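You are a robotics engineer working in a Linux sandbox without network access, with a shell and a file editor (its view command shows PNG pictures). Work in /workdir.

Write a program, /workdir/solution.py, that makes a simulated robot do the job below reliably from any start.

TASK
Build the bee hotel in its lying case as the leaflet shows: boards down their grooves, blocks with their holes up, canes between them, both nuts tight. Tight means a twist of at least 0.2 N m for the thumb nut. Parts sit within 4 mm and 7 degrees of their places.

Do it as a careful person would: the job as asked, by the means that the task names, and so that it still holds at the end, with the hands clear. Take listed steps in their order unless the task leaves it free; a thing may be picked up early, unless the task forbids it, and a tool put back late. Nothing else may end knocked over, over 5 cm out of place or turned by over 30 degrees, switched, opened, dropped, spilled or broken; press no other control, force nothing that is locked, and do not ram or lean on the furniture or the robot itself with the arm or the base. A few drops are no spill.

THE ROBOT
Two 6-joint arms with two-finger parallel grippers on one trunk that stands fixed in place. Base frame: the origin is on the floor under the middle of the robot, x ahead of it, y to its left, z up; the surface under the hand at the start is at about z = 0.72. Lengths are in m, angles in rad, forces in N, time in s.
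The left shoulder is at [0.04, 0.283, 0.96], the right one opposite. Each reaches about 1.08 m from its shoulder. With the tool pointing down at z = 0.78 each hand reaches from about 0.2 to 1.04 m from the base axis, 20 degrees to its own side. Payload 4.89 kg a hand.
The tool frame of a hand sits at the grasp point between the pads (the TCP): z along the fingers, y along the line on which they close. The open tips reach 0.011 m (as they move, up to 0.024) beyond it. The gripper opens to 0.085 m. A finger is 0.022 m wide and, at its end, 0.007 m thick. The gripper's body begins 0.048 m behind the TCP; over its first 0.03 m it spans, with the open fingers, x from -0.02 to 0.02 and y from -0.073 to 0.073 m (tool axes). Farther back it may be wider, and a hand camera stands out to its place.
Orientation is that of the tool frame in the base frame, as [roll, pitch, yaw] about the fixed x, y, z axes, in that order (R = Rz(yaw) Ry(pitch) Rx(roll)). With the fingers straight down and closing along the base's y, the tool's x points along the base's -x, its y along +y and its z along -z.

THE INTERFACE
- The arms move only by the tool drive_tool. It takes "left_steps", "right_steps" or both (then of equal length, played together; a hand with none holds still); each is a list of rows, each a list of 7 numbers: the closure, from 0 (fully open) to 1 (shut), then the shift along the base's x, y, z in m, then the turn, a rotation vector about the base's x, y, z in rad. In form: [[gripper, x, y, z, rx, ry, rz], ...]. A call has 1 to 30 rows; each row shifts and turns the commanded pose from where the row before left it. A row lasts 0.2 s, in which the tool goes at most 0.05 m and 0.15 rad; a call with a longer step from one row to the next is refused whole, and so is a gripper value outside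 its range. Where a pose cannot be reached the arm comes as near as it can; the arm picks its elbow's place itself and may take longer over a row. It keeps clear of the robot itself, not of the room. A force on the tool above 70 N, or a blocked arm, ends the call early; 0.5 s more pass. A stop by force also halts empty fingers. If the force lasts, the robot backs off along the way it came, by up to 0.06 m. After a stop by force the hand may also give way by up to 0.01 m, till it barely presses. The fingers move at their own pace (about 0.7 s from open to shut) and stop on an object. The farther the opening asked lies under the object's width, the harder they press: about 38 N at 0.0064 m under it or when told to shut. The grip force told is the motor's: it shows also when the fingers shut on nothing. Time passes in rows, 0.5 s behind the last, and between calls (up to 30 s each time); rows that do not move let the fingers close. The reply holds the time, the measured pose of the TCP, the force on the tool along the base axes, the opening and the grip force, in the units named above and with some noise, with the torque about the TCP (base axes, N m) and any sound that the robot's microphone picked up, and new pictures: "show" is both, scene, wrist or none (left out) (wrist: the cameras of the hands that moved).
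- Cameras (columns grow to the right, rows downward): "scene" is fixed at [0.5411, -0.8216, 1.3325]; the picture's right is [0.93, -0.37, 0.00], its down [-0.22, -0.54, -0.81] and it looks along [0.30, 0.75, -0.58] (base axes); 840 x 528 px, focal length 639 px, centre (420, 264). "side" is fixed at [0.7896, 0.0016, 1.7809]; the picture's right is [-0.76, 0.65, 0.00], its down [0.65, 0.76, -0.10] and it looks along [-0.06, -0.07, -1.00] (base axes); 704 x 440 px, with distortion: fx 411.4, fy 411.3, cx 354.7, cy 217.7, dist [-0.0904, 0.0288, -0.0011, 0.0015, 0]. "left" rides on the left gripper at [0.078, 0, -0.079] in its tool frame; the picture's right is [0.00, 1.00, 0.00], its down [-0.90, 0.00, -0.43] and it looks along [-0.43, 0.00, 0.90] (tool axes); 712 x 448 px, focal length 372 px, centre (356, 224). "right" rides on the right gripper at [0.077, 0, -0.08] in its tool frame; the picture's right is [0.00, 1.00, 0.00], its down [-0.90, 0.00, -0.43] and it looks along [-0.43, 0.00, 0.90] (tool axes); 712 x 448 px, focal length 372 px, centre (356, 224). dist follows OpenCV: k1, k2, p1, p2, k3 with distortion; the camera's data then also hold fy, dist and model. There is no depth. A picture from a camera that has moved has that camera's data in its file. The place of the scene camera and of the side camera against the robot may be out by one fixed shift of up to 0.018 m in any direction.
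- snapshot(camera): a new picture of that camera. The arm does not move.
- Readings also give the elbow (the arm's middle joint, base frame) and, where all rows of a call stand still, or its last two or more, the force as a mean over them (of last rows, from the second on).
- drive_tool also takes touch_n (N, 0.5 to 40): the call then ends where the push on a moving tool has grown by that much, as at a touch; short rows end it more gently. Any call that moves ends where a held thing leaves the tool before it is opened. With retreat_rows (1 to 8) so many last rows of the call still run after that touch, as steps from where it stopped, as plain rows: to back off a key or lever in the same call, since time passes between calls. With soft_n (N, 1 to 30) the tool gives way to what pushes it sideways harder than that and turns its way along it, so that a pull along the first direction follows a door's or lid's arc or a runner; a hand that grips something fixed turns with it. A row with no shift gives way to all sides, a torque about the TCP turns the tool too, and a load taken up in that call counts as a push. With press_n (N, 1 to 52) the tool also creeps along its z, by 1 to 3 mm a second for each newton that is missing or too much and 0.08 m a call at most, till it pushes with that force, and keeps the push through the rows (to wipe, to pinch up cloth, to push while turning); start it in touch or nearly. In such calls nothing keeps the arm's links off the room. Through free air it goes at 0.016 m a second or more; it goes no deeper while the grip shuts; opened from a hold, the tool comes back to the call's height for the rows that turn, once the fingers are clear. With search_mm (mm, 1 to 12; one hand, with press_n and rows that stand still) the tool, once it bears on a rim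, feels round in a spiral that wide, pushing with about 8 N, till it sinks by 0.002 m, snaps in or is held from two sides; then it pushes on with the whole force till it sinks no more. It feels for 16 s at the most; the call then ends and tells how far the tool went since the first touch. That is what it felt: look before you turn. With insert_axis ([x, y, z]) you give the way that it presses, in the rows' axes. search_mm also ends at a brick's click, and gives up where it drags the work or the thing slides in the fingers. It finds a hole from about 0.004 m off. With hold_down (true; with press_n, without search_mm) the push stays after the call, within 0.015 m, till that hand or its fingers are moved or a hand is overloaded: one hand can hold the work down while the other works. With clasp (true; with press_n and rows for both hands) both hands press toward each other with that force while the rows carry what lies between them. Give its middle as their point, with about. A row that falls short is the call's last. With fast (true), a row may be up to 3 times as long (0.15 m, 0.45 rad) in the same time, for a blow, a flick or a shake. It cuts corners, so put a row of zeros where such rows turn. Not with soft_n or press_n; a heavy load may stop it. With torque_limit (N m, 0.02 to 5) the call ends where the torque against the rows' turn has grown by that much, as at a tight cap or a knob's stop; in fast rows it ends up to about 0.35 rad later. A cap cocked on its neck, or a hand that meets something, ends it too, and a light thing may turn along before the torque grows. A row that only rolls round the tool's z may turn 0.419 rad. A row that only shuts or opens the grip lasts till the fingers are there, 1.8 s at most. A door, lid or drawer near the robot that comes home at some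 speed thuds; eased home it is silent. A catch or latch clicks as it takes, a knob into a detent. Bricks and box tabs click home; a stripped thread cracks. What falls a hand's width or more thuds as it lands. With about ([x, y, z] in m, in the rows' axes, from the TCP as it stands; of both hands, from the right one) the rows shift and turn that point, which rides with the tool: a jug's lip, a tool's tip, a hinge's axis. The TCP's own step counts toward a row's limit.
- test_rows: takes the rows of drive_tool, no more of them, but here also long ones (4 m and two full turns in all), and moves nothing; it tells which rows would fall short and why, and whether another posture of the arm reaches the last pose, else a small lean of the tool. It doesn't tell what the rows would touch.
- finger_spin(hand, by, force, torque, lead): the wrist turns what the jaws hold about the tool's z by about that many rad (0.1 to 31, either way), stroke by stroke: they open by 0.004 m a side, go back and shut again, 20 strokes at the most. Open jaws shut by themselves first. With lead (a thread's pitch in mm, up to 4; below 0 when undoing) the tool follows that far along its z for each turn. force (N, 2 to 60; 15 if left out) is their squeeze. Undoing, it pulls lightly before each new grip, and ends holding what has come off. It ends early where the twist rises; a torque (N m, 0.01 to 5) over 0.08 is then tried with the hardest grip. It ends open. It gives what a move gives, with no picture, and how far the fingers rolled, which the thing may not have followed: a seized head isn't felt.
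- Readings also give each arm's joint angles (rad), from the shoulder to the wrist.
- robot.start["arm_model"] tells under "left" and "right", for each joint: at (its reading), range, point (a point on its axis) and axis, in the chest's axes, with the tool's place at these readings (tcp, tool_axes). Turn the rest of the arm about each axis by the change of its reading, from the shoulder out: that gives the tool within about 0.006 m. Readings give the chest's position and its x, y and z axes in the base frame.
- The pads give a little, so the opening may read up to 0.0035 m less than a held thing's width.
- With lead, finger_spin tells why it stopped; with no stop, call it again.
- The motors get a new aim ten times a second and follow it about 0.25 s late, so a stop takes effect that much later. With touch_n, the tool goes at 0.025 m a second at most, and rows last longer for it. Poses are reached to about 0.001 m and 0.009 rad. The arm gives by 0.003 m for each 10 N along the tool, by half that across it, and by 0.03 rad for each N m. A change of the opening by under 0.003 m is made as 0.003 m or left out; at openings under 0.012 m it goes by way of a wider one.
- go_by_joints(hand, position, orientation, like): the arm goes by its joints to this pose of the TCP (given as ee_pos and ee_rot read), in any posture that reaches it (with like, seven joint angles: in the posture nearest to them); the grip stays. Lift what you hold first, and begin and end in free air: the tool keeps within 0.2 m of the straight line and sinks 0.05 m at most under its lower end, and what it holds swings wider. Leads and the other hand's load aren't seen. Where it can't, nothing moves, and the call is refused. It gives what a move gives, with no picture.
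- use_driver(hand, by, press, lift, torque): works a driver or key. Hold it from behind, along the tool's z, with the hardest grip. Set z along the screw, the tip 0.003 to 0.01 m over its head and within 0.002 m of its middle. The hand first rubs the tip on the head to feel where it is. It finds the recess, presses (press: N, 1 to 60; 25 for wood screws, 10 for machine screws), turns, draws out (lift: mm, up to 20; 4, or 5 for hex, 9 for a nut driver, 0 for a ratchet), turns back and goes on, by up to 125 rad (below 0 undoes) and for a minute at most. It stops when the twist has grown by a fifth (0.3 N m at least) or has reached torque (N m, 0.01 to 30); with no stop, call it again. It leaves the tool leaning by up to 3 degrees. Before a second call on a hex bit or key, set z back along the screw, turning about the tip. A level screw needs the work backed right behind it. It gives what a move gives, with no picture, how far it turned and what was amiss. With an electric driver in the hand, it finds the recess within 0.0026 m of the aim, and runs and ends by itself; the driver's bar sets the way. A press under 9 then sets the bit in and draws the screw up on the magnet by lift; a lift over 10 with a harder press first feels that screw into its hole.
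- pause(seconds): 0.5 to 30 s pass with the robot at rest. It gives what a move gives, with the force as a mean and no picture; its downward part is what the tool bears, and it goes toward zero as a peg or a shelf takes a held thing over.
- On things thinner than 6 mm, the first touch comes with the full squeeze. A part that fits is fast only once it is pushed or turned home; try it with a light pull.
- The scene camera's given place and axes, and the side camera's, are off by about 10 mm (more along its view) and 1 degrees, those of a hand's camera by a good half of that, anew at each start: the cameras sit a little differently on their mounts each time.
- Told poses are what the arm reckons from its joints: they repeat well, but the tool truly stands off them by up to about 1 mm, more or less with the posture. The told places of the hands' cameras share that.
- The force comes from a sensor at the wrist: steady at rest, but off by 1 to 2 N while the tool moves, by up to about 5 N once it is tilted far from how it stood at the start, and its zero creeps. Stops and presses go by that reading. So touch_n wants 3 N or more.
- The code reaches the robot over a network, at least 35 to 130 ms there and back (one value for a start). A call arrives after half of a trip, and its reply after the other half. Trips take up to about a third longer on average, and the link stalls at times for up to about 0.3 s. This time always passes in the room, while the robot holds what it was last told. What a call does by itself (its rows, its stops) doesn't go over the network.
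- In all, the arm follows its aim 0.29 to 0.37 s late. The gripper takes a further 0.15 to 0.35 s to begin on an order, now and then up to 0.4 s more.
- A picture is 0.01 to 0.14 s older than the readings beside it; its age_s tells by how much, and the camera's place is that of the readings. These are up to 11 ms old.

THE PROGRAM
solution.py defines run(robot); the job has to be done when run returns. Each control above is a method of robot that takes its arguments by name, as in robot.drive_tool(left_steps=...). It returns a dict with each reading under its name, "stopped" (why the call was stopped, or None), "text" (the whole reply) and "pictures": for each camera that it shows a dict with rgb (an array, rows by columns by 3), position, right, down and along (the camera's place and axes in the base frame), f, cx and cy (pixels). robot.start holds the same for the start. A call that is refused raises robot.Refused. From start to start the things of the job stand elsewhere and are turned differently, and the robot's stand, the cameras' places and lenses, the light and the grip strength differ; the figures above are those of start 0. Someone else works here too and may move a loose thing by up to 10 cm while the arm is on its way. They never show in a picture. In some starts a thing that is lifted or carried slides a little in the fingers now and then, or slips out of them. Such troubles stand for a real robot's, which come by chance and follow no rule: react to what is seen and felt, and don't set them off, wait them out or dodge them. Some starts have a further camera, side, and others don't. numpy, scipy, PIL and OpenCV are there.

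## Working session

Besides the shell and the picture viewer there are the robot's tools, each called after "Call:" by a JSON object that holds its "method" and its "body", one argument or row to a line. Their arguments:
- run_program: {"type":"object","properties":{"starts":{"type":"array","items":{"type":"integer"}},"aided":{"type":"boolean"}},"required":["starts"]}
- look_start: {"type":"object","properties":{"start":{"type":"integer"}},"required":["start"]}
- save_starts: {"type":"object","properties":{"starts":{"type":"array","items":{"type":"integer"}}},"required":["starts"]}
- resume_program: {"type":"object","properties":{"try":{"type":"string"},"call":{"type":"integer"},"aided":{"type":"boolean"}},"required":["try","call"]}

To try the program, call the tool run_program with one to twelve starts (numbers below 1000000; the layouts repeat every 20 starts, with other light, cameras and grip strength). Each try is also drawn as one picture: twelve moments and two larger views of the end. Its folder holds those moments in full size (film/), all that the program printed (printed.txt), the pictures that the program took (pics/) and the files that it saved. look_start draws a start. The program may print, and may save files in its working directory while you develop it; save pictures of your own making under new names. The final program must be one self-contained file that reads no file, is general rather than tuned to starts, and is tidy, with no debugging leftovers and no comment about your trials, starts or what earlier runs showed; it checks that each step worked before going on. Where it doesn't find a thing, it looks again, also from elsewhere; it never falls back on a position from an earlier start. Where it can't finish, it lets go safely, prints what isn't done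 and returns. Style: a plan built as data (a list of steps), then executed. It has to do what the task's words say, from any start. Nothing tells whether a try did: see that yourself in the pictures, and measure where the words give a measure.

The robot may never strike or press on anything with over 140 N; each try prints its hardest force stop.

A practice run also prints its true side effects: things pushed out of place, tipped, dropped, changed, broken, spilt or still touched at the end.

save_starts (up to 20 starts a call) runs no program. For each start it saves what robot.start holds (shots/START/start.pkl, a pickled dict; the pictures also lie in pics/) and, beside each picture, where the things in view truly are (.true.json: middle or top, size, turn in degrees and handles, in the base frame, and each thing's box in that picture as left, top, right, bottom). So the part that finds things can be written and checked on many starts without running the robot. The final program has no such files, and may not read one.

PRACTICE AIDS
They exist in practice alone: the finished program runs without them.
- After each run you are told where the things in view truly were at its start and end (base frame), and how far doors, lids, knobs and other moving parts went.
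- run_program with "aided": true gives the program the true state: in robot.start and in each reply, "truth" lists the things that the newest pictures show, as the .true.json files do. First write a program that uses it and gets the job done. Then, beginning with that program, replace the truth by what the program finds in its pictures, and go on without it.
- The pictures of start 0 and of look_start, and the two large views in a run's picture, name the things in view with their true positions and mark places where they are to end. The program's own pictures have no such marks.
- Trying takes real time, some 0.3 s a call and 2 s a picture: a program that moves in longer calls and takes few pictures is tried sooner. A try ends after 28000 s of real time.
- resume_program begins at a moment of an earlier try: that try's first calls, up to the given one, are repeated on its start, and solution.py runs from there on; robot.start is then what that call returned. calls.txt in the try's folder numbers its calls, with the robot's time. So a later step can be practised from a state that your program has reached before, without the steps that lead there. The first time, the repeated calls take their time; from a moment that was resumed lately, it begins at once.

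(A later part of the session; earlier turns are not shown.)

```bash
cd /workdir && cat src/45_grips.py src/50_bench.py src/55_choice.py
```

```text
# ------------------------------------------------------------------------------------------------
# Grips
# ------------------------------------------------------------------------------------------------
Grip = namedtuple("Grip", "hold width lean cost")     # hold: the tool's pose in the frame of the part


def make_grip(tips, yaw, lean, width, cost=0.0):
    """The fingers' tips at a point of the part, the tool leaning about the line on which they close."""
    lean, width = np.radians(lean), width * MM
    hold = (flat(tips[0] * MM, tips[1] * MM, yaw, tips[2] * MM) @ frame(turn([0, lean, 0]) @ FINGERS_DOWN)
            @ frame(position=(0, 0, -tip_reach(width))))
    return Grip(hold, width, abs(lean), 4 * abs(lean) + cost)


def board_grips(thickness, offsets):
    """Grips at some offsets toward the camera's side, the first being that from which it sees the board best."""
    return [make_grip((-x * np.cos(yaw), 0, 28 - abs(lean) / 8), yaw, lean, thickness, abs(x - offsets[0]) / 30)
            for x in offsets for yaw in (0, np.pi) for lean in range(-35, 36, 5)]


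SMALL_LEANS = (0, -8, 8, -16, 16, -24, 24, -32, 32)
BLOCK_GRIPS = [make_grip((0, 0, 52 - abs(lean) / 3), yaw, lean, width)
               for yaw, width in ((np.pi / 2, 49), (0, 37.6)) for lean in SMALL_LEANS]
GRIPS = {
    SHELF: board_grips(12, (20, 45, 60, 0, -20, -45)),
    DIVIDER: board_grips(8, (-6, -16, 6, 18)),
    TIMBER: BLOCK_GRIPS,
    CLAY: BLOCK_GRIPS,
    CANE: [make_grip((0, 0, 56 - abs(lean) / 3), 0, lean, 24.5) for lean in SMALL_LEANS],
    GABLE: [make_grip((0, 2, 11 + abs(lean) / 6), yaw, lean, width)
            for yaw, width in ((0, 12), (np.pi, 12), (np.pi / 2, 28), (-np.pi / 2, 28)) for lean in SMALL_LEANS],
    NUT: [make_grip((0, 0, 11 + abs(lean) / 8), 0, lean, 26) for lean in SMALL_LEANS],
}


def toppled_grips(kind, yaws, leans):
    """Grips across a toppled part, deep enough to hold it but clear of the table, also after a quarter turn."""
    length, width, height = kind.size
    middle = max(-3.7, 9 - length / 2)
    offsets = [0] + [side * x for x in np.arange(14, length / 2 - 15, 14) for side in (1, -1)]
    return [make_grip((x + middle * (lean > 40), 0, max(1.5 + 11 * np.sin(np.radians(abs(lean))), height - 20)),
                      yaw, lean, width - 0.4, abs(x) / 60)
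            for x in offsets for yaw in yaws for lean in leans if x >= 0 or lean < 40]


GRIPS.update({kind: toppled_grips(kind, (0, np.pi), SMALL_LEANS) for kind in TOPPLED})
TURNING_GRIPS = {kind: toppled_grips(kind, [0], [48]) for kind in TOPPLED}


@lru_cache(None)
def hand_points(gap):
    """Points on the outside of the fingers, the gripper's body and its cameras, in the tool frame."""
    half, tip = gap / 2 / MM, tip_reach(gap) / MM
    rows = [(11, half, tip), (11, half + 3.5, tip), (11, half + 7, tip), (11, half + 10, tip - 3),
            (11, half + 13, tip - 6), (11, half + 13, tip - 18), (11, half + 14, tip - 30),
            (14, half + 27, tip - 42), (17, half + 33, tip - 56), (20, 15, -48), (20, 45, -48), (20, 70, -62),
            (40, 40, -90), (40, 0, -90), (40, 20, -115), (40, 20, -140)]
    points = [(x, side * y, z) for width, y, z in rows for x in np.linspace(-width, width, 5) for side in (-1, 1)]
    points += [(x, y, z) for x, z in ((65, -80), (84, -72), (104, -82), (104, -122), (-58, -80)) for y in (-22, 0, 22)]
    return np.array(points) * MM


def clearance(tool, gap, things):
    """How far the hand stays from the table and from the things."""
    points = apply(tool, hand_points(round(gap, 4)))
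    least = 5 * (points[:, 2].min() - TABLE)
    for thing in things:
        if np.linalg.norm(thing.position - tool[:3, 3]) < thing.kind.radius + 0.21:
            least = min(least, thing.kind.shape.distance(apply(inverse(thing.pose), points)).min())
    return least


def alike(kind, pose):
    """The poses at which a thing of this kind takes up the same room as at this one."""
    return [pose @ flat(0, 0, yaw) for yaw in np.arange(0, 6.28, kind.period or np.pi / 12)]


# ------------------------------------------------------------------------------------------------
# What is known about the table
# ------------------------------------------------------------------------------------------------
FAINT, SURE, PLAIN = 0.42, 0.55, 0.78     # grades of the quality with which a thing is seen
NEAR = 0.14                               # how far from its place a part that went missing is looked for first
RISES = np.linspace(-0.027, 0.027, 19)    # how much too high or too low an uncalibrated camera may sit


def overlap(a, b):
    """Whether two things would stand in each other's place."""
    points = apply(inverse(b.pose) @ a.pose, a.kind.face)
    points[:, 2] = 4 * MM
    return b.kind.shape.distance(points).min() < 1 * MM


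def footprint_gap(thing, others):
    """About how far the others stand from a thing."""
    corners = [apply(other.pose, solid[2]) for other in others for solid in other.kind.shape.solids]
    points = apply(inverse(thing.pose), np.concatenate(corners))
    points[:, 2] = 4 * MM
    return thing.kind.shape.distance(points).min()


def sight_case(case, view, rises):
    """The case's edges in a picture of a camera that may sit too high or too low by one of `rises`, or None."""
    top = TopView(view, TABLE + CASE.level, 0.002, case[:3, 3], 0.26)
    found = top.matches(CASE, heading(case) + np.radians(np.arange(-6, 7, 1.5)), 0.1)
    starts = []
    for pose in [case, *(flat(x, y, yaw, TABLE) for _, x, y, yaw in found[:1])]:
        ray = apply(pose, [0, 0.183, CASE.level]) - view.pose()[:3, 3]
        starts += [shifted(pose, ray * rise / ray[2]) for rise in rises]
    pose = best_fit(CASE.shape, starts, [view], (), (6, 4, 2.5), freely, [0.01] * 6)[0]
    pose, support, share = fit(CASE.shape, pose, [view], (), (3, 2, 1.5), freely, [0.01] * 3 + [0.03] * 3)
    return Edges(view, CASE.shape, pose, (), 1.5) if support > 0.72 and share > 0.3 else None


def calibrate(camera, case, views):
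    """Finds how the camera sits on its mount from pictures of the case. Returns the case's pose and the support."""
    def adjusted(sightings, scales):
        x = np.r_[camera.mount, 0, 0, 0]
        for scale in scales:
            x = robust_solve(lambda y: np.concatenate([e.misfit(on_table(case, y[6:]), y[:6]) for e in sightings]), x,
                             np.concatenate([e.strength for e in sightings]), [0.01] * 5 + [0.02] * 3 + [0.1], scale)
        camera.mount = x[:6]
        return on_table(case, x[6:])

    sighted = {}
    for view in views * 2:
        if view not in sighted:
            edges = sight_case(case, view, [0] if sighted else RISES)
            if edges is not None:
                sighted[view] = edges
                case = adjusted(sighted.values(), (100, 10, 2))
    if len(sighted) < 4:
        return case, 0.0
    for reach in 3, 2, 1.5:
        sightings = [Edges(view, CASE.shape, case, (), reach) for view in views]
        case = adjusted(sightings, [0.6 * reach])
    return case, sorted(edges.support() for edges in sightings)[1]


def table_tone(views):
    points = np.array([(x, y, TABLE) for x in np.arange(0.48, 0.85, 0.01) for y in np.arange(-0.55, 0.33, 0.01)])
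    pixels = [view.project(points) for view in views]
    return np.median(np.concatenate([sample(view.tones, p[view.inside(p)]) for view, p in zip(views, pixels)]), 0)


def table_side(views, side):
    """How far out the table's top is seen to go on the left (side 1) or on the right (side -1)."""
    xs = np.arange(0.5, 0.95, 0.01)
    for y in np.arange(0.3, 0.8, 0.005):
        points, likeness = np.c_[xs, np.full_like(xs, side * y), np.full_like(xs, TABLE)], []
        for view in views:
            pixels = view.project(points[view.sees(points, [])])
            if len(pixels):
                likeness.extend(is_table(view.tones_at(pixels)))
        if len(likeness) < 10 or np.mean(likeness) < 0.3:
            break
    return side * y


class Bench:
    """The case, the parts built into it (posed in its frame) and the things that stand about."""

    def __init__(self):
        self.case, self.rack = None, None
        self.loose, self.built = [], {}
        self.sides = [-0.6, 0.35]
        self.lost, self.hints = None, []      # a part that went missing; what may be parts but wasn't seen well

    def contents(self):
        return [Thing(part.kind, self.case.pose @ part.pose) for part in self.built.values()]

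    def things(self, *but):
        known = [self.case, self.rack, *self.loose, *self.contents()]
        return [thing for thing in known if thing is not None and thing not in but]

    def solids(self, *but):
        return [thing.solid for thing in self.things(self.rack, *but)]

    def in_rack(self):
        return [thing for thing in self.loose if thing.kind in (SHELF, DIVIDER) and thing.position[2] > TABLE + 0.003]

    def carry_height(self):
        """The height at which a carried part's foot passes over everything."""
        return max((thing.position[2] + thing.kind.height for thing in self.things()), default=TABLE + 0.1) + 0.012

    def on_table(self, position, margin=0.0):
        return 0.3 + margin < position[0] < 1.12 and self.sides[0] + margin < position[1] < self.sides[1] - margin

    def missing(self, part):
        return COUNTS[part] - sum(thing.kind.part is part for thing in self.things())

    def could_be(self, thing):
        """Whether what seems to be seen is a part that is missing, in a place that is free."""
        return (thing.quality > FAINT and self.missing(thing.kind.part) and self.on_table(thing.position, -0.03)
                and not any(overlap(thing, other) for other in self.things(self.rack)))

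    def note(self, thing, least):
        """Notes a part that is seen with a quality over `least`; a fainter one is kept as a hint."""
        if self.could_be(thing):
            (self.loose if thing.quality > least else self.hints).append(thing)
            if thing.kind is SHELF and thing.quality > least and self.rack is None:
                self.rack = Thing(RACK, thing.pose)

    def hinted_places(self, count):
        """Takes the hints off the list one by one, the best first, and gives their places."""
        for _ in range(count):
            hints = sorted(filter(self.could_be, self.hints), key=quality_of, reverse=True)
            if hints:
                self.hints = [hint for hint in hints if np.linalg.norm(hint.position - hints[0].position) > 0.03]
                yield hints[0].position

    def take_stock(self, views):
        """Notes the upright parts in some pictures. One without holes has to be seen twice, or else plainly."""
        for kind in filter(self.missing, COUNTS):
            sightings = [spot(kind, view, others=self.solids()) for view in views]
            for thing in sorted(sum(sightings, []), key=quality_of, reverse=True):
                witnesses = sum(any(other.quality > SURE and np.linalg.norm(other.position - thing.position) < 0.006
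                                    for other in found) for found in sightings)
                self.note(thing, SURE if witnesses > 1 or len(kind.holes) else PLAIN)

    def review(self, views, place):
        """Notes anew the parts near a place, toppled or not, from pictures of several sides. Returns the new ones."""
        for thing in list(self.loose):
            if (np.linalg.norm(thing.position - place) < NEAR
                    and agreed(thing.kind, thing.pose, views, self.solids(thing)).quality < SURE + 0.08):
                self.loose.remove(thing)
        known, others = list(self.loose), self.solids()
        found = [agreed(kind, thing.pose, views, others) for kind in (*COUNTS, *TOPPLED) if self.missing(kind.part)
                 for view in views for foot in kind.feet
                 for thing in spot(kind, view, place, NEAR, others, foot)[:3] if thing.quality > 0.3]
        for thing in sorted(filter(self.could_be, found), key=quality_of, reverse=True):
            on_rails = thing.kind in TOPPLED and self.rack and overlap(thing, self.rack)
            self.note(thing, PLAIN if on_rails else SURE)
        return [thing for thing in self.loose if thing not in known]

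    def find_case(self, views):
        """Finds the case in pictures of a camera that needn't be calibrated yet."""
        found = [(thing, view) for view in views for thing in spot(CASE, view)[:3]]
        for thing, view in sorted(found, key=lambda pair: -pair[0].quality)[:8]:
            if sight_case(thing.pose, view, RISES) is not None:
                self.case = thing
                return True
        return False

    def track_case(self, view, held=()):
        """Brings the case's pose up to date from a close picture. Returns whether it was seen."""
        known = flat(*self.case.position[:2], heading(self.case.pose), TABLE)
        held = [thing.solid for thing in held]

        def starts():
            yield [known]
            yield [known @ flat(x * MM + 0.09 * yaw, y * MM, yaw) for x in (-8, -4, 0, 4, 8) for y in (-8, -4, 0, 4, 8)
                   for yaw in (-0.05, 0, 0.05)]
            yield [known, *(thing.pose for thing in spot(CASE, view, known[:3, 3], 0.13, held)[:3])]

        others = held + self.solids(self.case)
        for poses in starts():
            pose = best_fit(CASE.shape, poses, [view], others, (8, 5, 3))[0]
            pose, support, share = fit(CASE.shape, pose, [view], others, (3, 2, 1.5), freely,
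                                       [0.005] * 2 + [0.0005] * 3 + [0.05])
            if support > SURE + 0.07 and share > 0.15:
                self.case = Thing(CASE, pose, support)
                return True
        self.case.quality = 0.0
        return False

    def track(self, thing, view):
        """Brings a loose thing's pose up to date. One that isn't in its place counts as lost."""
        others, spread = self.solids(thing), (0.02, 0.02, 0.5 if thing.kind.period else 1e-4)
        starts = [thing.pose @ flat(x * MM, y * MM)
                  for x, y in ((0, 0), (0, 2), (0, -2), (0, 4.5), (0, -4.5), (3.5, 0), (-3.5, 0))]
        pose = best_fit(thing.kind.shape, starts, [view], others, (4, 3, 2), spread=spread)[0]
        pose, support, share = fit(thing.kind.shape, pose, [view], others, (5, 3, 2), spread=spread)
        if support > SURE + 0.1 * (thing.kind is NUT) and share > 0.2:
            thing.pose, thing.quality = pose, support
            return True
        self.lose(thing)
        return False

    def lose(self, thing):
        self.loose = [other for other in self.loose if other is not thing]
        self.lost = thing

    def height_of(self, label, view):
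        """How far above its seat a picture seems to show a built part; infinite if it doesn't show it there."""
        part = self.built[label]
        seat = self.case.pose @ part.pose
        others = [(other.kind.shape, self.case.pose @ other.pose) for other in self.built.values() if other is not part]
        slack = {NUT: 1e-5, CANE: 0.0006}.get(part.kind, 0.0003)
        found = [judge(part.kind, raised(seat, height * MM), [view], [self.case.solid, *others],
                       reaches=(3, 2, 1.5), vary=freely, spread=[slack, slack, 0.003, 1e-5, 1e-5, 30 * slack])
                 for height in (0, 3, 6, 10, 14, 19, 25, 32, 40, 50)]
        best = max(found, key=quality_of)
        self.dev = [round(thing.quality, 2) for thing in found], (inverse(seat) @ best.pose)
        return (inverse(seat) @ best.pose)[2, 3] if best.quality > 0.3 else np.inf


# ------------------------------------------------------------------------------------------------
# Choosing the arm, the grip and the way round
# ------------------------------------------------------------------------------------------------
PARKING = {"left": (0.4, 0.2, 1.0), "right": (0.45, -0.45, 1.0)}
Choice = namedtuple("Choice", "cost arm thing grip pick place")
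NO_CHOICE = Choice(np.inf, *[None] * 5)


def first(option):
    return option[0]


class Chooser:
    """Weighs the ways to take a thing and to put it somewhere. A way that won't do costs infinitely much."""

    def __init__(self, arms, bench):
        self.arms, self.bench = arms, bench

    def effort(self, arm, tool, lift):
        """How awkward a pose is for an arm, with the way up from it."""
        cost = 0.0
        for pose in tool, raised(tool, lift):
            spare, roll, forearm = arm.posture(pose)
            if (not arm.reaches(pose) or forearm[2] < TABLE + 0.155
                    or arm.side * (forearm[1] - self.bench.sides[arm.side > 0]) > 0):
                return np.inf
            cost += 0.02 * roll ** 2 + max(0.0, 0.02 - spare) * 10
        way, other = (tool[:3, 3] - arm.root)[:2], (PARKING["right" if arm.side > 0 else "left"] - arm.root)[:2]
        return cost if np.linalg.norm(other - way * np.clip(other @ way / (way @ way), 0, 1)) > 0.21 else np.inf

    def viewpoints(self, point):
        """Arms and poses for looks at a place from different sides, the easiest first."""
        point, chosen = np.array([min(point[0], 0.9), point[1], TABLE + 0.04]), []
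        height = max(0.14, self.bench.carry_height() - point[2] + 0.03)
        options = [(arm, yaw, arm.viewpoint(point, yaw, height, (0.03, 0.0)))
                   for arm in self.arms for yaw in np.arange(-3, 3.1, 0.5)]
        costs = [self.effort(arm, pose, 0.0) - arm.side * point[1] for arm, _, pose in options]
        for cost, (arm, yaw, pose) in sorted(zip(costs, options), key=first):
            if cost < np.inf and all(abs(wrap(yaw - other[1])) > 1.6 for other in chosen):
                chosen.append((arm, yaw, pose))
        return [(arm, pose) for arm, _, pose in chosen]

    def best_pick(self, arm, thing, grip, others):
        """The cost of taking a thing from among the others, and the one of its like poses that the grip goes with."""
        options = [(np.inf, None)]
        for pose in alike(thing.kind, thing.pose):
            tool = pose @ grip.hold
            cost = self.effort(arm, tool, 0.025)
            if cost < np.inf:
                room = clearance(tool, grip.width + 0.016, others)
                options.append((cost + max(0.0, 0.012 - room) * 60 if room > 0.002 else np.inf, pose))
        return min(options, key=first)

    def drop_height(self, tool, grip, most=0.013):
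        """How far above its seat a part has to be let go for the fingers to stay clear."""
        things = [self.bench.case, *self.bench.contents()]
        for height in np.arange(0, most + 0.0005, 0.001):
            if min(clearance(raised(tool, height), grip.width + more, things) for more in (0, 0.006)) > 0.0008:
                return height
        return np.inf

    def best_place(self, arm, kind, grip, seat):
        options = [(np.inf, None)]
        for pose in alike(kind, seat):
            tool = self.bench.case.pose @ pose @ grip.hold
            cost = self.effort(arm, tool, self.bench.carry_height() - TABLE - pose[2, 3])
            if cost < np.inf:
                options.append((cost + 50 * self.drop_height(tool, grip, 0.013 * (kind is CANE)), pose))
        return min(options, key=first)

    def at_seat(self, step):
        """The arm and the tool's pose with which a part that is in its seat is reached best."""
        options = [(np.inf, None, None)]
        for grip in filter(step.suits, GRIPS[step.kind]):
            for pose in alike(step.kind, self.bench.case.pose @ step.seat):
                for arm in self.arms:
                    away = np.linalg.norm(arm.pose[:3, 3] - pose[:3, 3])
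                    options.append((grip.cost + away + self.effort(arm, pose @ grip.hold, 0.06), arm, pose @ grip.hold))
        return min(options, key=first)[1:]

    def to_seat(self, step, things, but=()):
        """The easiest way to take one of the things to the step's seat. Things on the left are used up first."""
        best = NO_CHOICE
        for grip in sorted(filter(step.suits, GRIPS[step.kind]), key=lambda grip: grip.cost):
            for arm in self.arms:
                if grip.cost - 1 > best.cost:
                    return best
                place_cost, place = self.best_place(arm, step.kind, grip, step.seat)
                for thing in things if place_cost < np.inf else ():
                    pick_cost, pick = self.best_pick(arm, thing, grip, self.bench.things(thing, *but))
                    cost = grip.cost + place_cost + pick_cost - 2 * thing.position[1]
                    if cost < best.cost:
                        best = Choice(cost, arm, thing, grip, pick, place)
        return best

    def to_lift(self, things, grips=GRIPS):
        """The easiest way to take up one of the things with one of these grips."""
        best = NO_CHOICE
        for thing in things:
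            for grip in sorted(grips[thing.kind], key=lambda grip: grip.cost):
                for arm in self.arms if grip.cost < best.cost else ():
                    cost, pick = self.best_pick(arm, thing, grip, self.bench.things(thing))
                    if grip.cost + cost < best.cost:
                        best = Choice(grip.cost + cost, arm, thing, grip, pick, None)
        return best

    def next_move(self, step, things):
        """The easiest way to take one of the things on: to its seat or, if all are toppled, into a quarter turn."""
        upright = [thing for thing in things if thing.kind is step.kind]
        return self.to_seat(step, upright) if upright else self.to_lift(things, TURNING_GRIPS)

    def free_place(self, arm, kind, grip, step=None):
        """A pose on the bare table at which this arm can put a part down, and from which the step can be done."""
        others, options = self.bench.things(), []
        for x in np.arange(0.5, 0.81, 0.03):
            for y in np.arange(-0.42, 0.28, 0.03):
                point = np.array([(x, y, TABLE + 0.004)])
                room = min(thing.kind.shape.distance(apply(inverse(thing.pose), point))[0] for thing in others)
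                cost = np.hypot(x - 0.6, y - 0.03 * arm.side) + 8 * max(0.0, kind.radius + 0.06 - room)
                if room > kind.radius + 0.012:
                    options.append((cost, x, y))
        for _, x, y in sorted(options)[:25]:
            poses = [flat(x, y, yaw, TABLE) for yaw in np.arange(0, 6.28, np.pi / 6)]
            ways = sorted(((self.effort(arm, pose @ grip.hold, 0.09), pose) for pose in poses
                           if clearance(pose @ grip.hold, grip.width + 0.016, others) > 0.006), key=first)
            for cost, pose in ways[:6]:
                if cost < np.inf and (step is None or self.next_move(step, [Thing(kind, pose)]).arm):
                    return pose
        return None

    def rack_motion(self, step, handle):
        """A small shift and turn of the rack, by the board `handle`, after which the step can be done."""
        bench, boards = self.bench, self.bench.in_rack()
        toward = -np.sign(bench.rack.pose[0, 1]) * bench.rack.pose[:3, 1]
        middle = apply(bench.rack.pose, (0, -0.024, 0))
        best, others = (np.inf, None), bench.things(bench.rack, *boards)
        for distance in 0.0, 0.012, 0.024, 0.036:
            for angle in 0.0, -0.12, 0.12, -0.24, 0.24, -0.36, 0.36:
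                motion = frame(turn(angle * UP), middle + distance * toward) @ frame(position=-middle)
                room = footprint_gap(Thing(RACK, motion @ bench.rack.pose), others)
                if room > 0.003 and handle.arm.reaches(motion @ handle.pick @ handle.grip.hold):
                    moved = [Thing(board.kind, motion @ board.pose) for board in boards if board.kind is step.kind]
                    cost = self.to_seat(step, moved, [bench.rack, *boards]).cost
                    best = min(best, (cost + 20 * distance + abs(angle) + max(0, 0.012 - room) * 80, motion), key=first)
        return best[1]
```

```bash
cd /workdir && cat src/60_build.py
```

```text
# ------------------------------------------------------------------------------------------------
# The work
# ------------------------------------------------------------------------------------------------
LOOKOUTS = [       # x, y and yaw of the hand: for a first survey, and for further ones
    {"left": [(0.55, 0.18, 0), (0.78, 0.18, 0)],
     "right": [(0.55, -0.15, 0), (0.55, -0.45, 0), (0.8, -0.45, 0), (0.78, -0.15, 0)]},
    {"left": [(0.84, 0.24, 0), (0.84, 0.06, 0), (0.46, 0.06, 0), (0.62, 0.16, 0.9)],
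     "right": [(0.84, -0.1, 0), (0.84, -0.3, 0), (0.84, -0.56, 0), (0.62, -0.52, -0.9), (0.46, -0.32, 0)]}]
CALIBRATION_VIEWS = [(2.4, 0.1, (0, 0)), (1.3, 0.06, (0.02, 0)), (0, 0.14, (0.05, 0.07)), (0, 0.05, (0.045, 0)),
                     (0, 0.14, (0.05, -0.07)), (-1.3, 0.06, (0.02, 0)), (-2.4, 0.1, (0.02, 0))]
CASE_MIDDLE = (0, 0.09, 0.06)
THREAD, PITCH = 64.8, 0.001       # the level (mm) at which a nut's thread takes, and its pitch
TIGHT = 0.3                       # the twist to which the nuts are tightened, N m
SPINNING_LEVEL = 77.5             # the level (mm) at which the finger tips turn freely round a nut
SEATED = 0.003                    # how high above its seat a part may be seen to stand
NUDGES = [(0, 0), (0, 0), (1.3, 0), (-1.3, 0), (0, 1.3), (0, -1.3)]     # mm, in the part's frame


class Trouble(Exception):
    """Something did not go as meant; the step is begun anew."""


class Hold:
    """A part in a hand. `in_hand` is its pose in the tool's frame, and `gripped` what that was at first."""

    def __init__(self, arm, kind, grip, in_hand):
        self.arm, self.kind, self.grip, self.in_hand, self.gripped = arm, kind, grip, in_hand, in_hand
        self.caught = False

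    @property
    def thing(self):
        return Thing(self.kind, self.arm.pose @ self.in_hand)

    @property
    def lowest(self):
        return apply(self.thing.pose, self.kind.corners)[:, 2].min()

    def tool_for(self, pose):
        return pose @ inverse(self.in_hand)

    def turned(self):
        """This hold on a toppled part, as one on what it is after a quarter turn."""
        grip = self.grip._replace(hold=inverse(self.kind.to_better) @ self.grip.hold)
        return Hold(self.arm, self.kind.better, grip, self.in_hand @ self.kind.to_better)

    def fitted(self, view, in_hand, starts, reaches, slack=0.003):
        """The part's best fitting pose in the tool's frame and its support, from some twists about the pads."""
        pads = view.tool @ frame(position=(0, 0, tip_reach(self.grip.width) - 0.004))
        spread = np.array([slack, 0.001, slack, 1e-5, 0.03, 1e-5])
        if not self.kind.period:          # of a round part one picture doesn't tell that much
            spread[[0, 3, 4]] = (1e-5, 0.01, 0.02) if self.kind is CANE else 1e-5

        def vary(pose, x):
            return pads @ twist(x) @ inverse(pads) @ pose

        poses = [vary(view.tool @ in_hand, np.array(x, float)) for x in starts]
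        pose, support, _ = best_fit(self.kind.shape, poses, [view], (), reaches, vary, spread)
        return inverse(view.tool) @ pose, support

    def measure(self, view):
        """Brings `in_hand` up to date: the part may have slid between the pads, or swung where it caught."""
        still = [np.zeros(6)]
        pose, support = self.fitted(view, self.in_hand, still, (4, 3, 2))
        if self.caught and self.kind.period:
            swings = [(0, 0, 0, 0, swing, 0) for swing in np.linspace(-0.24, 0.24, 17)]
            pose, support = self.fitted(view, self.in_hand, swings, (3, 2, 2), 0.0002)
        swings = (0, -0.07, 0.07, -0.2, 0.2) if self.kind.period else (0, -0.06, 0.06) if self.kind is CANE else (0,)
        slides = [(0, 0, z * MM, 0, swing, 0) for z in (0, 3, 6, 9, 13) for swing in swings]
        slid, slid_support = self.fitted(view, self.fitted(view, self.gripped, slides, (6, 4, 2.5))[0], still, (3, 2, 2))
        self.dev = f"H0 {support:.2f} H1 {slid_support:.2f}"
        risen = (slid @ self.grip.hold)[2, 3] < (self.gripped @ self.grip.hold)[2, 3] - 0.0025
        if slid_support > support + (0.07 if self.kind is CANE or self.caught else 0.03) and not risen:
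            pose, support = slid, slid_support
        if support > 0.5:
            self.in_hand = pose
        self.caught = False
        return support


class Builder:
    def __init__(self, robot):
        self.left, self.right = self.arms = Arm(robot, "left"), Arm(robot, "right")
        self.bench = Bench()
        self.chooser = Chooser(self.arms, self.bench)
        self.held = None
        self.troubles = Trouble, robot.Refused

    # Moving about ----------------------------------------------------------------------------
    def go(self, arm, *targets, **options):
        if not self.feel(arm, *targets, **options):
            raise Trouble(f"the {arm.name} hand did not get there ({arm.stopped})")

    def feel(self, arm, *targets, **options):
        """A move that may end at a touch. Returns whether it went all the way."""
        arrived = arm.move(*targets, **options)
        if "leant on" in arm.text:
            self.bench.sides[arm is self.left] -= 0.02 * arm.side
        if self.held and self.held.arm is arm and ("left the tool" in (arm.stopped or "")
                                                   or arm.gap < self.held.grip.width - 0.005):
            self.bench.lost, self.held = self.held.thing, None
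            raise Trouble(f"the {self.bench.lost.kind.name} slipped from the fingers")
        return arrived

    def park(self, arm):
        parking = tool_pose(PARKING[arm.name])
        if np.linalg.norm(arm.aim[:3, 3] - parking[:3, 3]) > 0.01:
            self.go(arm, parking)

    def rise(self, arm):
        """Lifts the hand straight up, till it and what it holds are above everything."""
        lowest = self.held.lowest if self.held else arm.pose[2, 3] - 0.03
        height = self.bench.carry_height() - lowest
        if height > 0.002:
            self.go(arm, arm.within_reach(raised(arm.aim, min(height, 0.03))), step=0.008)
        if height > 0.032:
            self.go(arm, arm.within_reach(raised(arm.aim, height - 0.03)), step=0.03)

    def visit(self, arm, pose):
        """Takes a picture from a pose, the other arm being out of the way."""
        self.park(self.left if arm is self.right else self.right)
        self.go(arm, pose, rest=3)
        return arm.look()

    # Looking ---------------------------------------------------------------------------------
    def scan(self, arm, lookouts):
        arm.opening = OPEN
        return [self.visit(arm, tool_pose((x, y, 1.0), yaw)) for x, y, yaw in lookouts[arm.name]]

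    def get_bearings(self, _step):
        """Finds the case, calibrates both cameras on it, and then notes where the parts are."""
        bench, survey = self.bench, []
        for arm in self.right, self.left:
            views = self.scan(arm, LOOKOUTS[0])
            arm.camera.table_tone = table_tone(views)
            if not (bench.case or bench.find_case(views) or bench.find_case(self.scan(arm, LOOKOUTS[1]))):
                raise Trouble("the case is not to be seen")
            middle = apply(bench.case.pose, CASE_MIDDLE)
            close = [self.visit(arm, arm.viewpoint(middle, *how)) for how in CALIBRATION_VIEWS]
            bench.case.pose, support = calibrate(arm.camera, bench.case.pose, close)
            if support < SURE:
                bench.case, arm.camera.mount = None, np.zeros(6)
                raise Trouble(f"the {arm.name} camera is not calibrated")
            bench.sides[arm is self.left] = table_side(views, arm.side)
            survey += views
        bench.take_stock(survey)
        for arm in self.right, self.left:
            if any(map(bench.missing, COUNTS)):
                bench.take_stock(self.scan(arm, LOOKOUTS[1]))
        for place in bench.hinted_places(3):
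            self.look_around(place)

    def look_at(self, point):
        """Pictures of a place from up to three sides, one after the other."""
        for arm, pose in self.chooser.viewpoints(point)[:3]:
            arm.opening = OPEN
            yield self.visit(arm, pose)

    def look_around(self, place):
        return self.bench.review(list(self.look_at(place)), place)

    def likely_places(self, part):
        """Where to look for a part: where one got lost, then wherever pictures of the whole table hint at one."""
        bench = self.bench
        lost, bench.lost, bench.hints = bench.lost, None, []
        if lost:
            yield lost.position
            yield from bench.hinted_places(2)
        kinds = [kind for kind in (part, *TOPPLED) if kind.part is part]
        for lookouts in LOOKOUTS[::-1]:
            for arm in self.arms[::-1]:
                bench.hints = [thing for view in self.scan(arm, lookouts) for kind in kinds
                               for thing in spot(kind, view, others=bench.solids()) if thing.quality > SURE]
                yield from bench.hinted_places(2)

    def search(self, part):
        for place in self.likely_places(part):
            if any(thing.kind.part is part for thing in self.look_around(place)):
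                return
        raise Trouble(f"no {part.name} is to be seen")

    def see_case(self, arm):
        """A picture from where the hand is, by which the case's pose has been brought up to date."""
        view = arm.look()
        if self.held:
            self.held.quality = self.held.measure(view)
        if not self.bench.track_case(view, [self.held.thing] if self.held else []):
            raise Trouble("the case is not to be seen")
        return view

    def find_case_again(self):
        bench = self.bench
        if not any(bench.track_case(view) for view in self.look_at(apply(bench.case.pose, CASE_MIDDLE))):
            raise Trouble("the case is not to be seen")

    # Taking and putting down -----------------------------------------------------------------
    def grasp(self, choice):
        """Closes the fingers on a loose thing, after a look from above it and one from between the fingers."""
        arm, thing, grip, bench = choice.arm, choice.thing, choice.grip, self.bench
        thing.pose = choice.pick
        arm.opening = min(OPEN, grip.width + 0.03)
        hover = arm.within_reach(raised(thing.pose @ grip.hold, bench.carry_height() - thing.position[2]))
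        if not bench.track(thing, self.visit(arm, hover)):
            raise Trouble(f"the {thing.kind.name} is not where it was")
        arm.opening = grip.width + 0.016
        self.go(arm, raised(thing.pose @ grip.hold, 0.028), step=0.02, rest=2)
        arm.trim()
        self.go(arm, thing.pose @ grip.hold, step=0.005, rest=2, touch_n=5)
        for _ in range(3):
            if not bench.track(thing, arm.look()):
                raise Trouble(f"the {thing.kind.name} is not between the fingers")
            error = inverse(arm.pose) @ thing.pose @ grip.hold
            if abs(error[1, 3]) < 0.0007 and abs(error[0, 3]) < 0.002 and abs(heading(error)) < 0.02:
                break
            self.go(arm, raised(thing.pose @ grip.hold, 0.005), thing.pose @ grip.hold, step=0.0025, rest=2)
        arm.set_fingers(max(0.0, grip.width - 0.009))
        if abs(arm.gap - grip.width + 0.0005) > 0.003:
            bench.lose(thing)
            raise Trouble(f"the fingers did not close on the {thing.kind.name}")
        error = inverse(arm.pose) @ thing.pose @ grip.hold
        slant = rotation_between(np.eye(4), error) * [0, 1, 0]
        self.held = Hold(arm, thing.kind, grip, frame(turn(slant), error[:3, 3] * [1, 0, 1]) @ inverse(grip.hold))
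        bench.loose.remove(thing)
        if not arm.camera.centred and thing.kind not in (NUT, *TOPPLED):
            self.centre_camera()

    def centre_camera(self):
        """A part just gripped lies midway between the pads; the camera's sideways place is set by that."""
        held, camera = self.held, self.held.arm.camera
        starts = [(0, y * MM, 0, 0, 0, 0) for y in (0, -0.8, 0.8, -1.6, 1.6)]
        in_hand, support = held.fitted(held.arm.look(), held.in_hand, starts, (3, 2, 2))
        if support > SURE:
            camera.mount[0] -= np.clip((in_hand @ held.grip.hold)[1, 3], -0.002, 0.002)
            camera.centred = True

    def let_go(self):
        arm, width, self.held = self.held.arm, self.held.grip.width, None
        arm.set_fingers(width + 0.006)
        self.rise(arm)

    def set_down(self, step=None, swing=0.0):
        """Stands the held part on a free place of the table, carrying it higher by the room it needs to swing."""
        held, arm = self.held, self.held.arm
        pose = self.chooser.free_place(arm, held.kind, held.grip, step)
        if pose is None:
            raise Trouble(f"there is no room to put the {held.kind.name} down")
        over = held.tool_for(raised(pose, self.bench.carry_height() - TABLE))
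        self.go(arm, *([raised(arm.aim, swing), raised(over, swing / 2)] if swing else []), over, rest=3)
        held.measure(arm.look())
        self.go(arm, held.tool_for(raised(pose, 0.012)), step=0.005, rest=1, touch_n=5)
        self.feel(arm, held.tool_for(raised(pose, -0.006)), step=0.0012, touch_n=3)
        self.bench.loose.append(Thing(held.kind, pose))
        self.let_go()

    def draw_rack(self, step):
        """Draws the rack a little nearer by one of its boards."""
        bench = self.bench
        handle = self.chooser.to_lift([board for board in bench.in_rack() if board.kind is not step.kind])
        motion = None if handle.arm is None else self.chooser.rack_motion(step, handle)
        if motion is None:
            raise Trouble(f"the {step.label} is out of reach")
        self.grasp(handle)
        arm = handle.arm
        start = arm.aim
        arm.move(raised(start, 0.002), raised(motion @ start, 0.002), motion @ start, step=0.003, touch_n=12)
        motion = arm.pose @ inverse(start)
        bench.loose.append(handle.thing)
        for thing in bench.rack, *bench.in_rack():
            moved = motion @ thing.pose
            thing.pose = flat(*moved[:2, 3], heading(moved), thing.position[2])
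        self.let_go()

    def turn_up(self, step):
        """Gives the toppled part in the hand a quarter turn toward upright, and puts it down so."""
        swing, self.held = self.held.kind.radius, self.held.turned()
        self.set_down(step, swing)
        if self.bench.loose[-1].kind is step.kind:      # whether it is the right way up has yet to be seen
            self.bench.lose(self.bench.loose[-1])

    def fetch(self, step):
        """Takes up a part for a step. One that is toppled is first stood up, one out of reach brought nearer."""
        for _ in range(10):
            things = [thing for thing in self.bench.loose if thing.kind.part is step.kind]
            things = [thing for thing in things if overlap(thing, self.bench.case)] or things
            if self.bench.lost or not things:
                self.search((self.bench.lost or step).kind.part)
                continue
            move = self.chooser.next_move(step, things)
            choice = move if move.arm else self.chooser.to_lift(things)
            if choice.arm is None:
                self.draw_rack(step)
                continue
            self.grasp(choice)
            self.rise(choice.arm)
            if choice is not move:
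                self.set_down(step)
            elif choice.thing.kind in TOPPLED:
                self.turn_up(step)
            else:
                return choice.place
        raise Trouble(f"no hand can bring the {step.label} to its place")

    # Building in -----------------------------------------------------------------------------
    def goal(self, seat, level, nudge=(0, 0)):
        """The tool's pose with the held part over its seat, its foot at a level of the case (mm)."""
        return self.held.tool_for(self.bench.case.pose @ seat @ flat(*np.multiply(nudge, MM), z=level * MM - seat[2, 3]))

    def level(self):
        return (inverse(self.bench.case.pose) @ self.held.thing.pose)[2, 3] / MM

    def lower(self, step, seat, nudge):
        """Lowers the held part past the rims, by feel. Returns whether it got far enough down to be let go."""
        arm = self.held.arm
        drop = min(0.013, self.chooser.drop_height(self.goal(seat, seat[2, 3] / MM), self.held.grip))
        bottom = THREAD if step.kind is NUT else (seat[2, 3] + drop) / MM
        deep = min(bottom + 12, step.rims[-1] - 2)
        for rim in step.rims:
            bearing = arm.force[2]
            if (not self.feel(arm, self.goal(seat, rim + 2.5, nudge), self.goal(seat, max(rim - 4, bottom + 1.5), nudge),
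                              step=0.0016, touch_n=5) or arm.force[2] > bearing + 4):
                return self.level() < deep
        if self.level() > bottom + 7:
            self.feel(arm, self.goal(seat, bottom + 4), step=0.004, touch_n=10)
        for force in 5, 12:
            if self.level() < bottom + 12:
                self.feel(arm, self.goal(seat, bottom - 3 * (drop == 0)), step=0.0015, touch_n=force)
            if self.level() < bottom + 1.8:
                break
        return self.level() < deep

    def insert(self, step, seat):
        """Brings the held part to its seat, or a nut onto its stud, trying again beside where it catches."""
        arm, bench, rim = self.held.arm, self.bench, step.rims[0]
        self.go(arm, self.goal(seat, (bench.carry_height() - TABLE) / MM + 6), rest=3)
        self.see_case(arm)
        for nudge in NUDGES:
            if self.level() < rim + 13:
                self.go(arm, raised(arm.aim, (rim + 16 - self.level()) * MM), step=0.006)
            self.go(arm, self.goal(seat, rim + 13, nudge), step=0.006)
            self.go(arm, self.goal(seat, rim + 7, nudge), step=0.002, rest=3)
            self.see_case(arm)
            if self.lower(step, seat, nudge):
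                bench.built[step.label] = Thing(step.kind, seat)
                return
            self.held.caught = True
        raise Trouble(f"the {step.label} does not go in")

    def go_over(self, step, opening):
        """Brings an empty hand above a built part. Returns the arm and the tool's rotation."""
        arm, tool = self.chooser.at_seat(step)
        if arm is None:
            raise Trouble(f"the {step.label} is out of reach")
        arm.opening = opening
        self.bench.track_case(self.visit(arm, raised(tool, self.bench.carry_height() + 0.03 - tool[2, 3])))
        return arm, tool[:3, :3]

    def tips_over(self, step, rotation, opening, level):
        """The tool's pose with the finger tips over a part's seat, at a level of the case (mm)."""
        tips = apply(self.bench.case.pose, (*step.seat[:2, 3], level * MM))
        return frame(rotation, tips - tip_reach(opening) * rotation[:, 2])

    def press_home(self, step, height):
        """Presses on a built part with the shut fingers. Returns how far above its seat it is felt to stand."""
        arm, rotation = self.go_over(step, 0.0)
        top = (step.seat[2, 3] + step.kind.height) / MM
        self.feel(arm, self.tips_over(step, rotation, 0.0, top + min(height / MM, 20) + 8), step=0.005, touch_n=5)
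        for force in 5, 15:
            self.feel(arm, self.tips_over(step, rotation, 0.0, top - 5), step=0.002, touch_n=force)
        height = arm.pose[2, 3] - self.tips_over(step, rotation, 0.0, top)[2, 3]
        self.rise(arm)
        return height

    def inspect(self, step, arm):
        """How far a built part stands above its seat, by sight or in doubt by touch. A missing one is struck off."""
        bench = self.bench
        self.go(arm, rest=2)
        height = bench.height_of(step.label, self.see_case(arm))
        if height > SEATED:
            height = self.press_home(step, height)
        if height < -0.0035:
            bench.lost = Thing(step.kind, bench.case.pose @ bench.built.pop(step.label).pose)
            raise Trouble(f"the {step.label} is not in its place")
        return height

    def screw_down(self, step, arm, rotation):
        """Turns a nut that is on its stud till it is tight."""
        opening = 0.038
        for turns in 3, 3, 2, 2:
            arm.opening = opening
            target = self.tips_over(step, rotation, opening, SPINNING_LEVEL)
            self.go(arm, raised(target, 0.004), step=0.006, touch_n=5)
            self.go(arm, target, step=0.002, rest=2)
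            if arm.spin(2 * np.pi * turns, TIGHT, PITCH):
                self.rise(arm)
                return
            self.see_case(arm)
            rotation = arm.aim[:3, :3]
        self.rise(arm)
        self.inspect(step, arm)
        raise Trouble(f"the {step.label} does not get tight")

    def build_in(self, step):
        """Puts a part in its place and makes sure that it sits there."""
        if step.label in self.bench.built:
            arm, _ = self.go_over(step, OPEN)
        else:
            self.insert(step, self.fetch(step))
            arm = self.held.arm
            self.let_go()
        height = self.inspect(step, arm)
        if height > SEATED:
            part = self.bench.built.pop(step.label)
            self.bench.loose.append(Thing(step.kind, raised(self.bench.case.pose @ part.pose, height)))
            raise Trouble(f"the {step.label} does not go down")

    def screw_on(self, step):
        """Puts a nut on its stud, tightens it and makes sure that it is down."""
        if step.label in self.bench.built:
            arm, rotation = self.go_over(step, 0.038)
        else:
            self.insert(step, self.fetch(step))
            arm, self.held = self.held.arm, None
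            arm.spin(2 * np.pi, TIGHT, PITCH)
            self.see_case(arm)
            rotation = arm.aim[:3, :3]
        self.screw_down(step, arm, rotation)
        if self.inspect(step, arm) > SEATED:
            raise Trouble(f"the {step.label} is tight but not down")

    # Between the steps and after them --------------------------------------------------------
    def free_hands(self):
        """Puts down what is held and brings the hands above the work."""
        if self.held:
            self.rise(self.held.arm)
            self.set_down()
        for arm in self.arms:
            if arm.pose[2, 3] - 0.03 < self.bench.carry_height():
                arm.set_fingers(min(OPEN, arm.gap + 0.006))
                self.rise(arm)

    def recover(self):
        self.free_hands()
        if self.bench.case and not self.bench.case.quality:
            self.find_case_again()

    def leave_part(self):
        """Lowers a part that is still held onto whatever is under it, and lets go of it there."""
        if self.held:
            arm = self.held.arm
            self.feel(arm, raised(arm.aim, TABLE - 0.005 - self.held.lowest), step=0.003, touch_n=4)
            self.let_go()

    def withdraw(self):
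        """Leaves the hands empty and clear of the work, whatever has happened."""
        for action in self.free_hands, self.leave_part, *(partial(self.park, arm) for arm in self.arms):
            try:
                action()
            except self.troubles as trouble:
                print(f"withdrawing: {trouble}")
```

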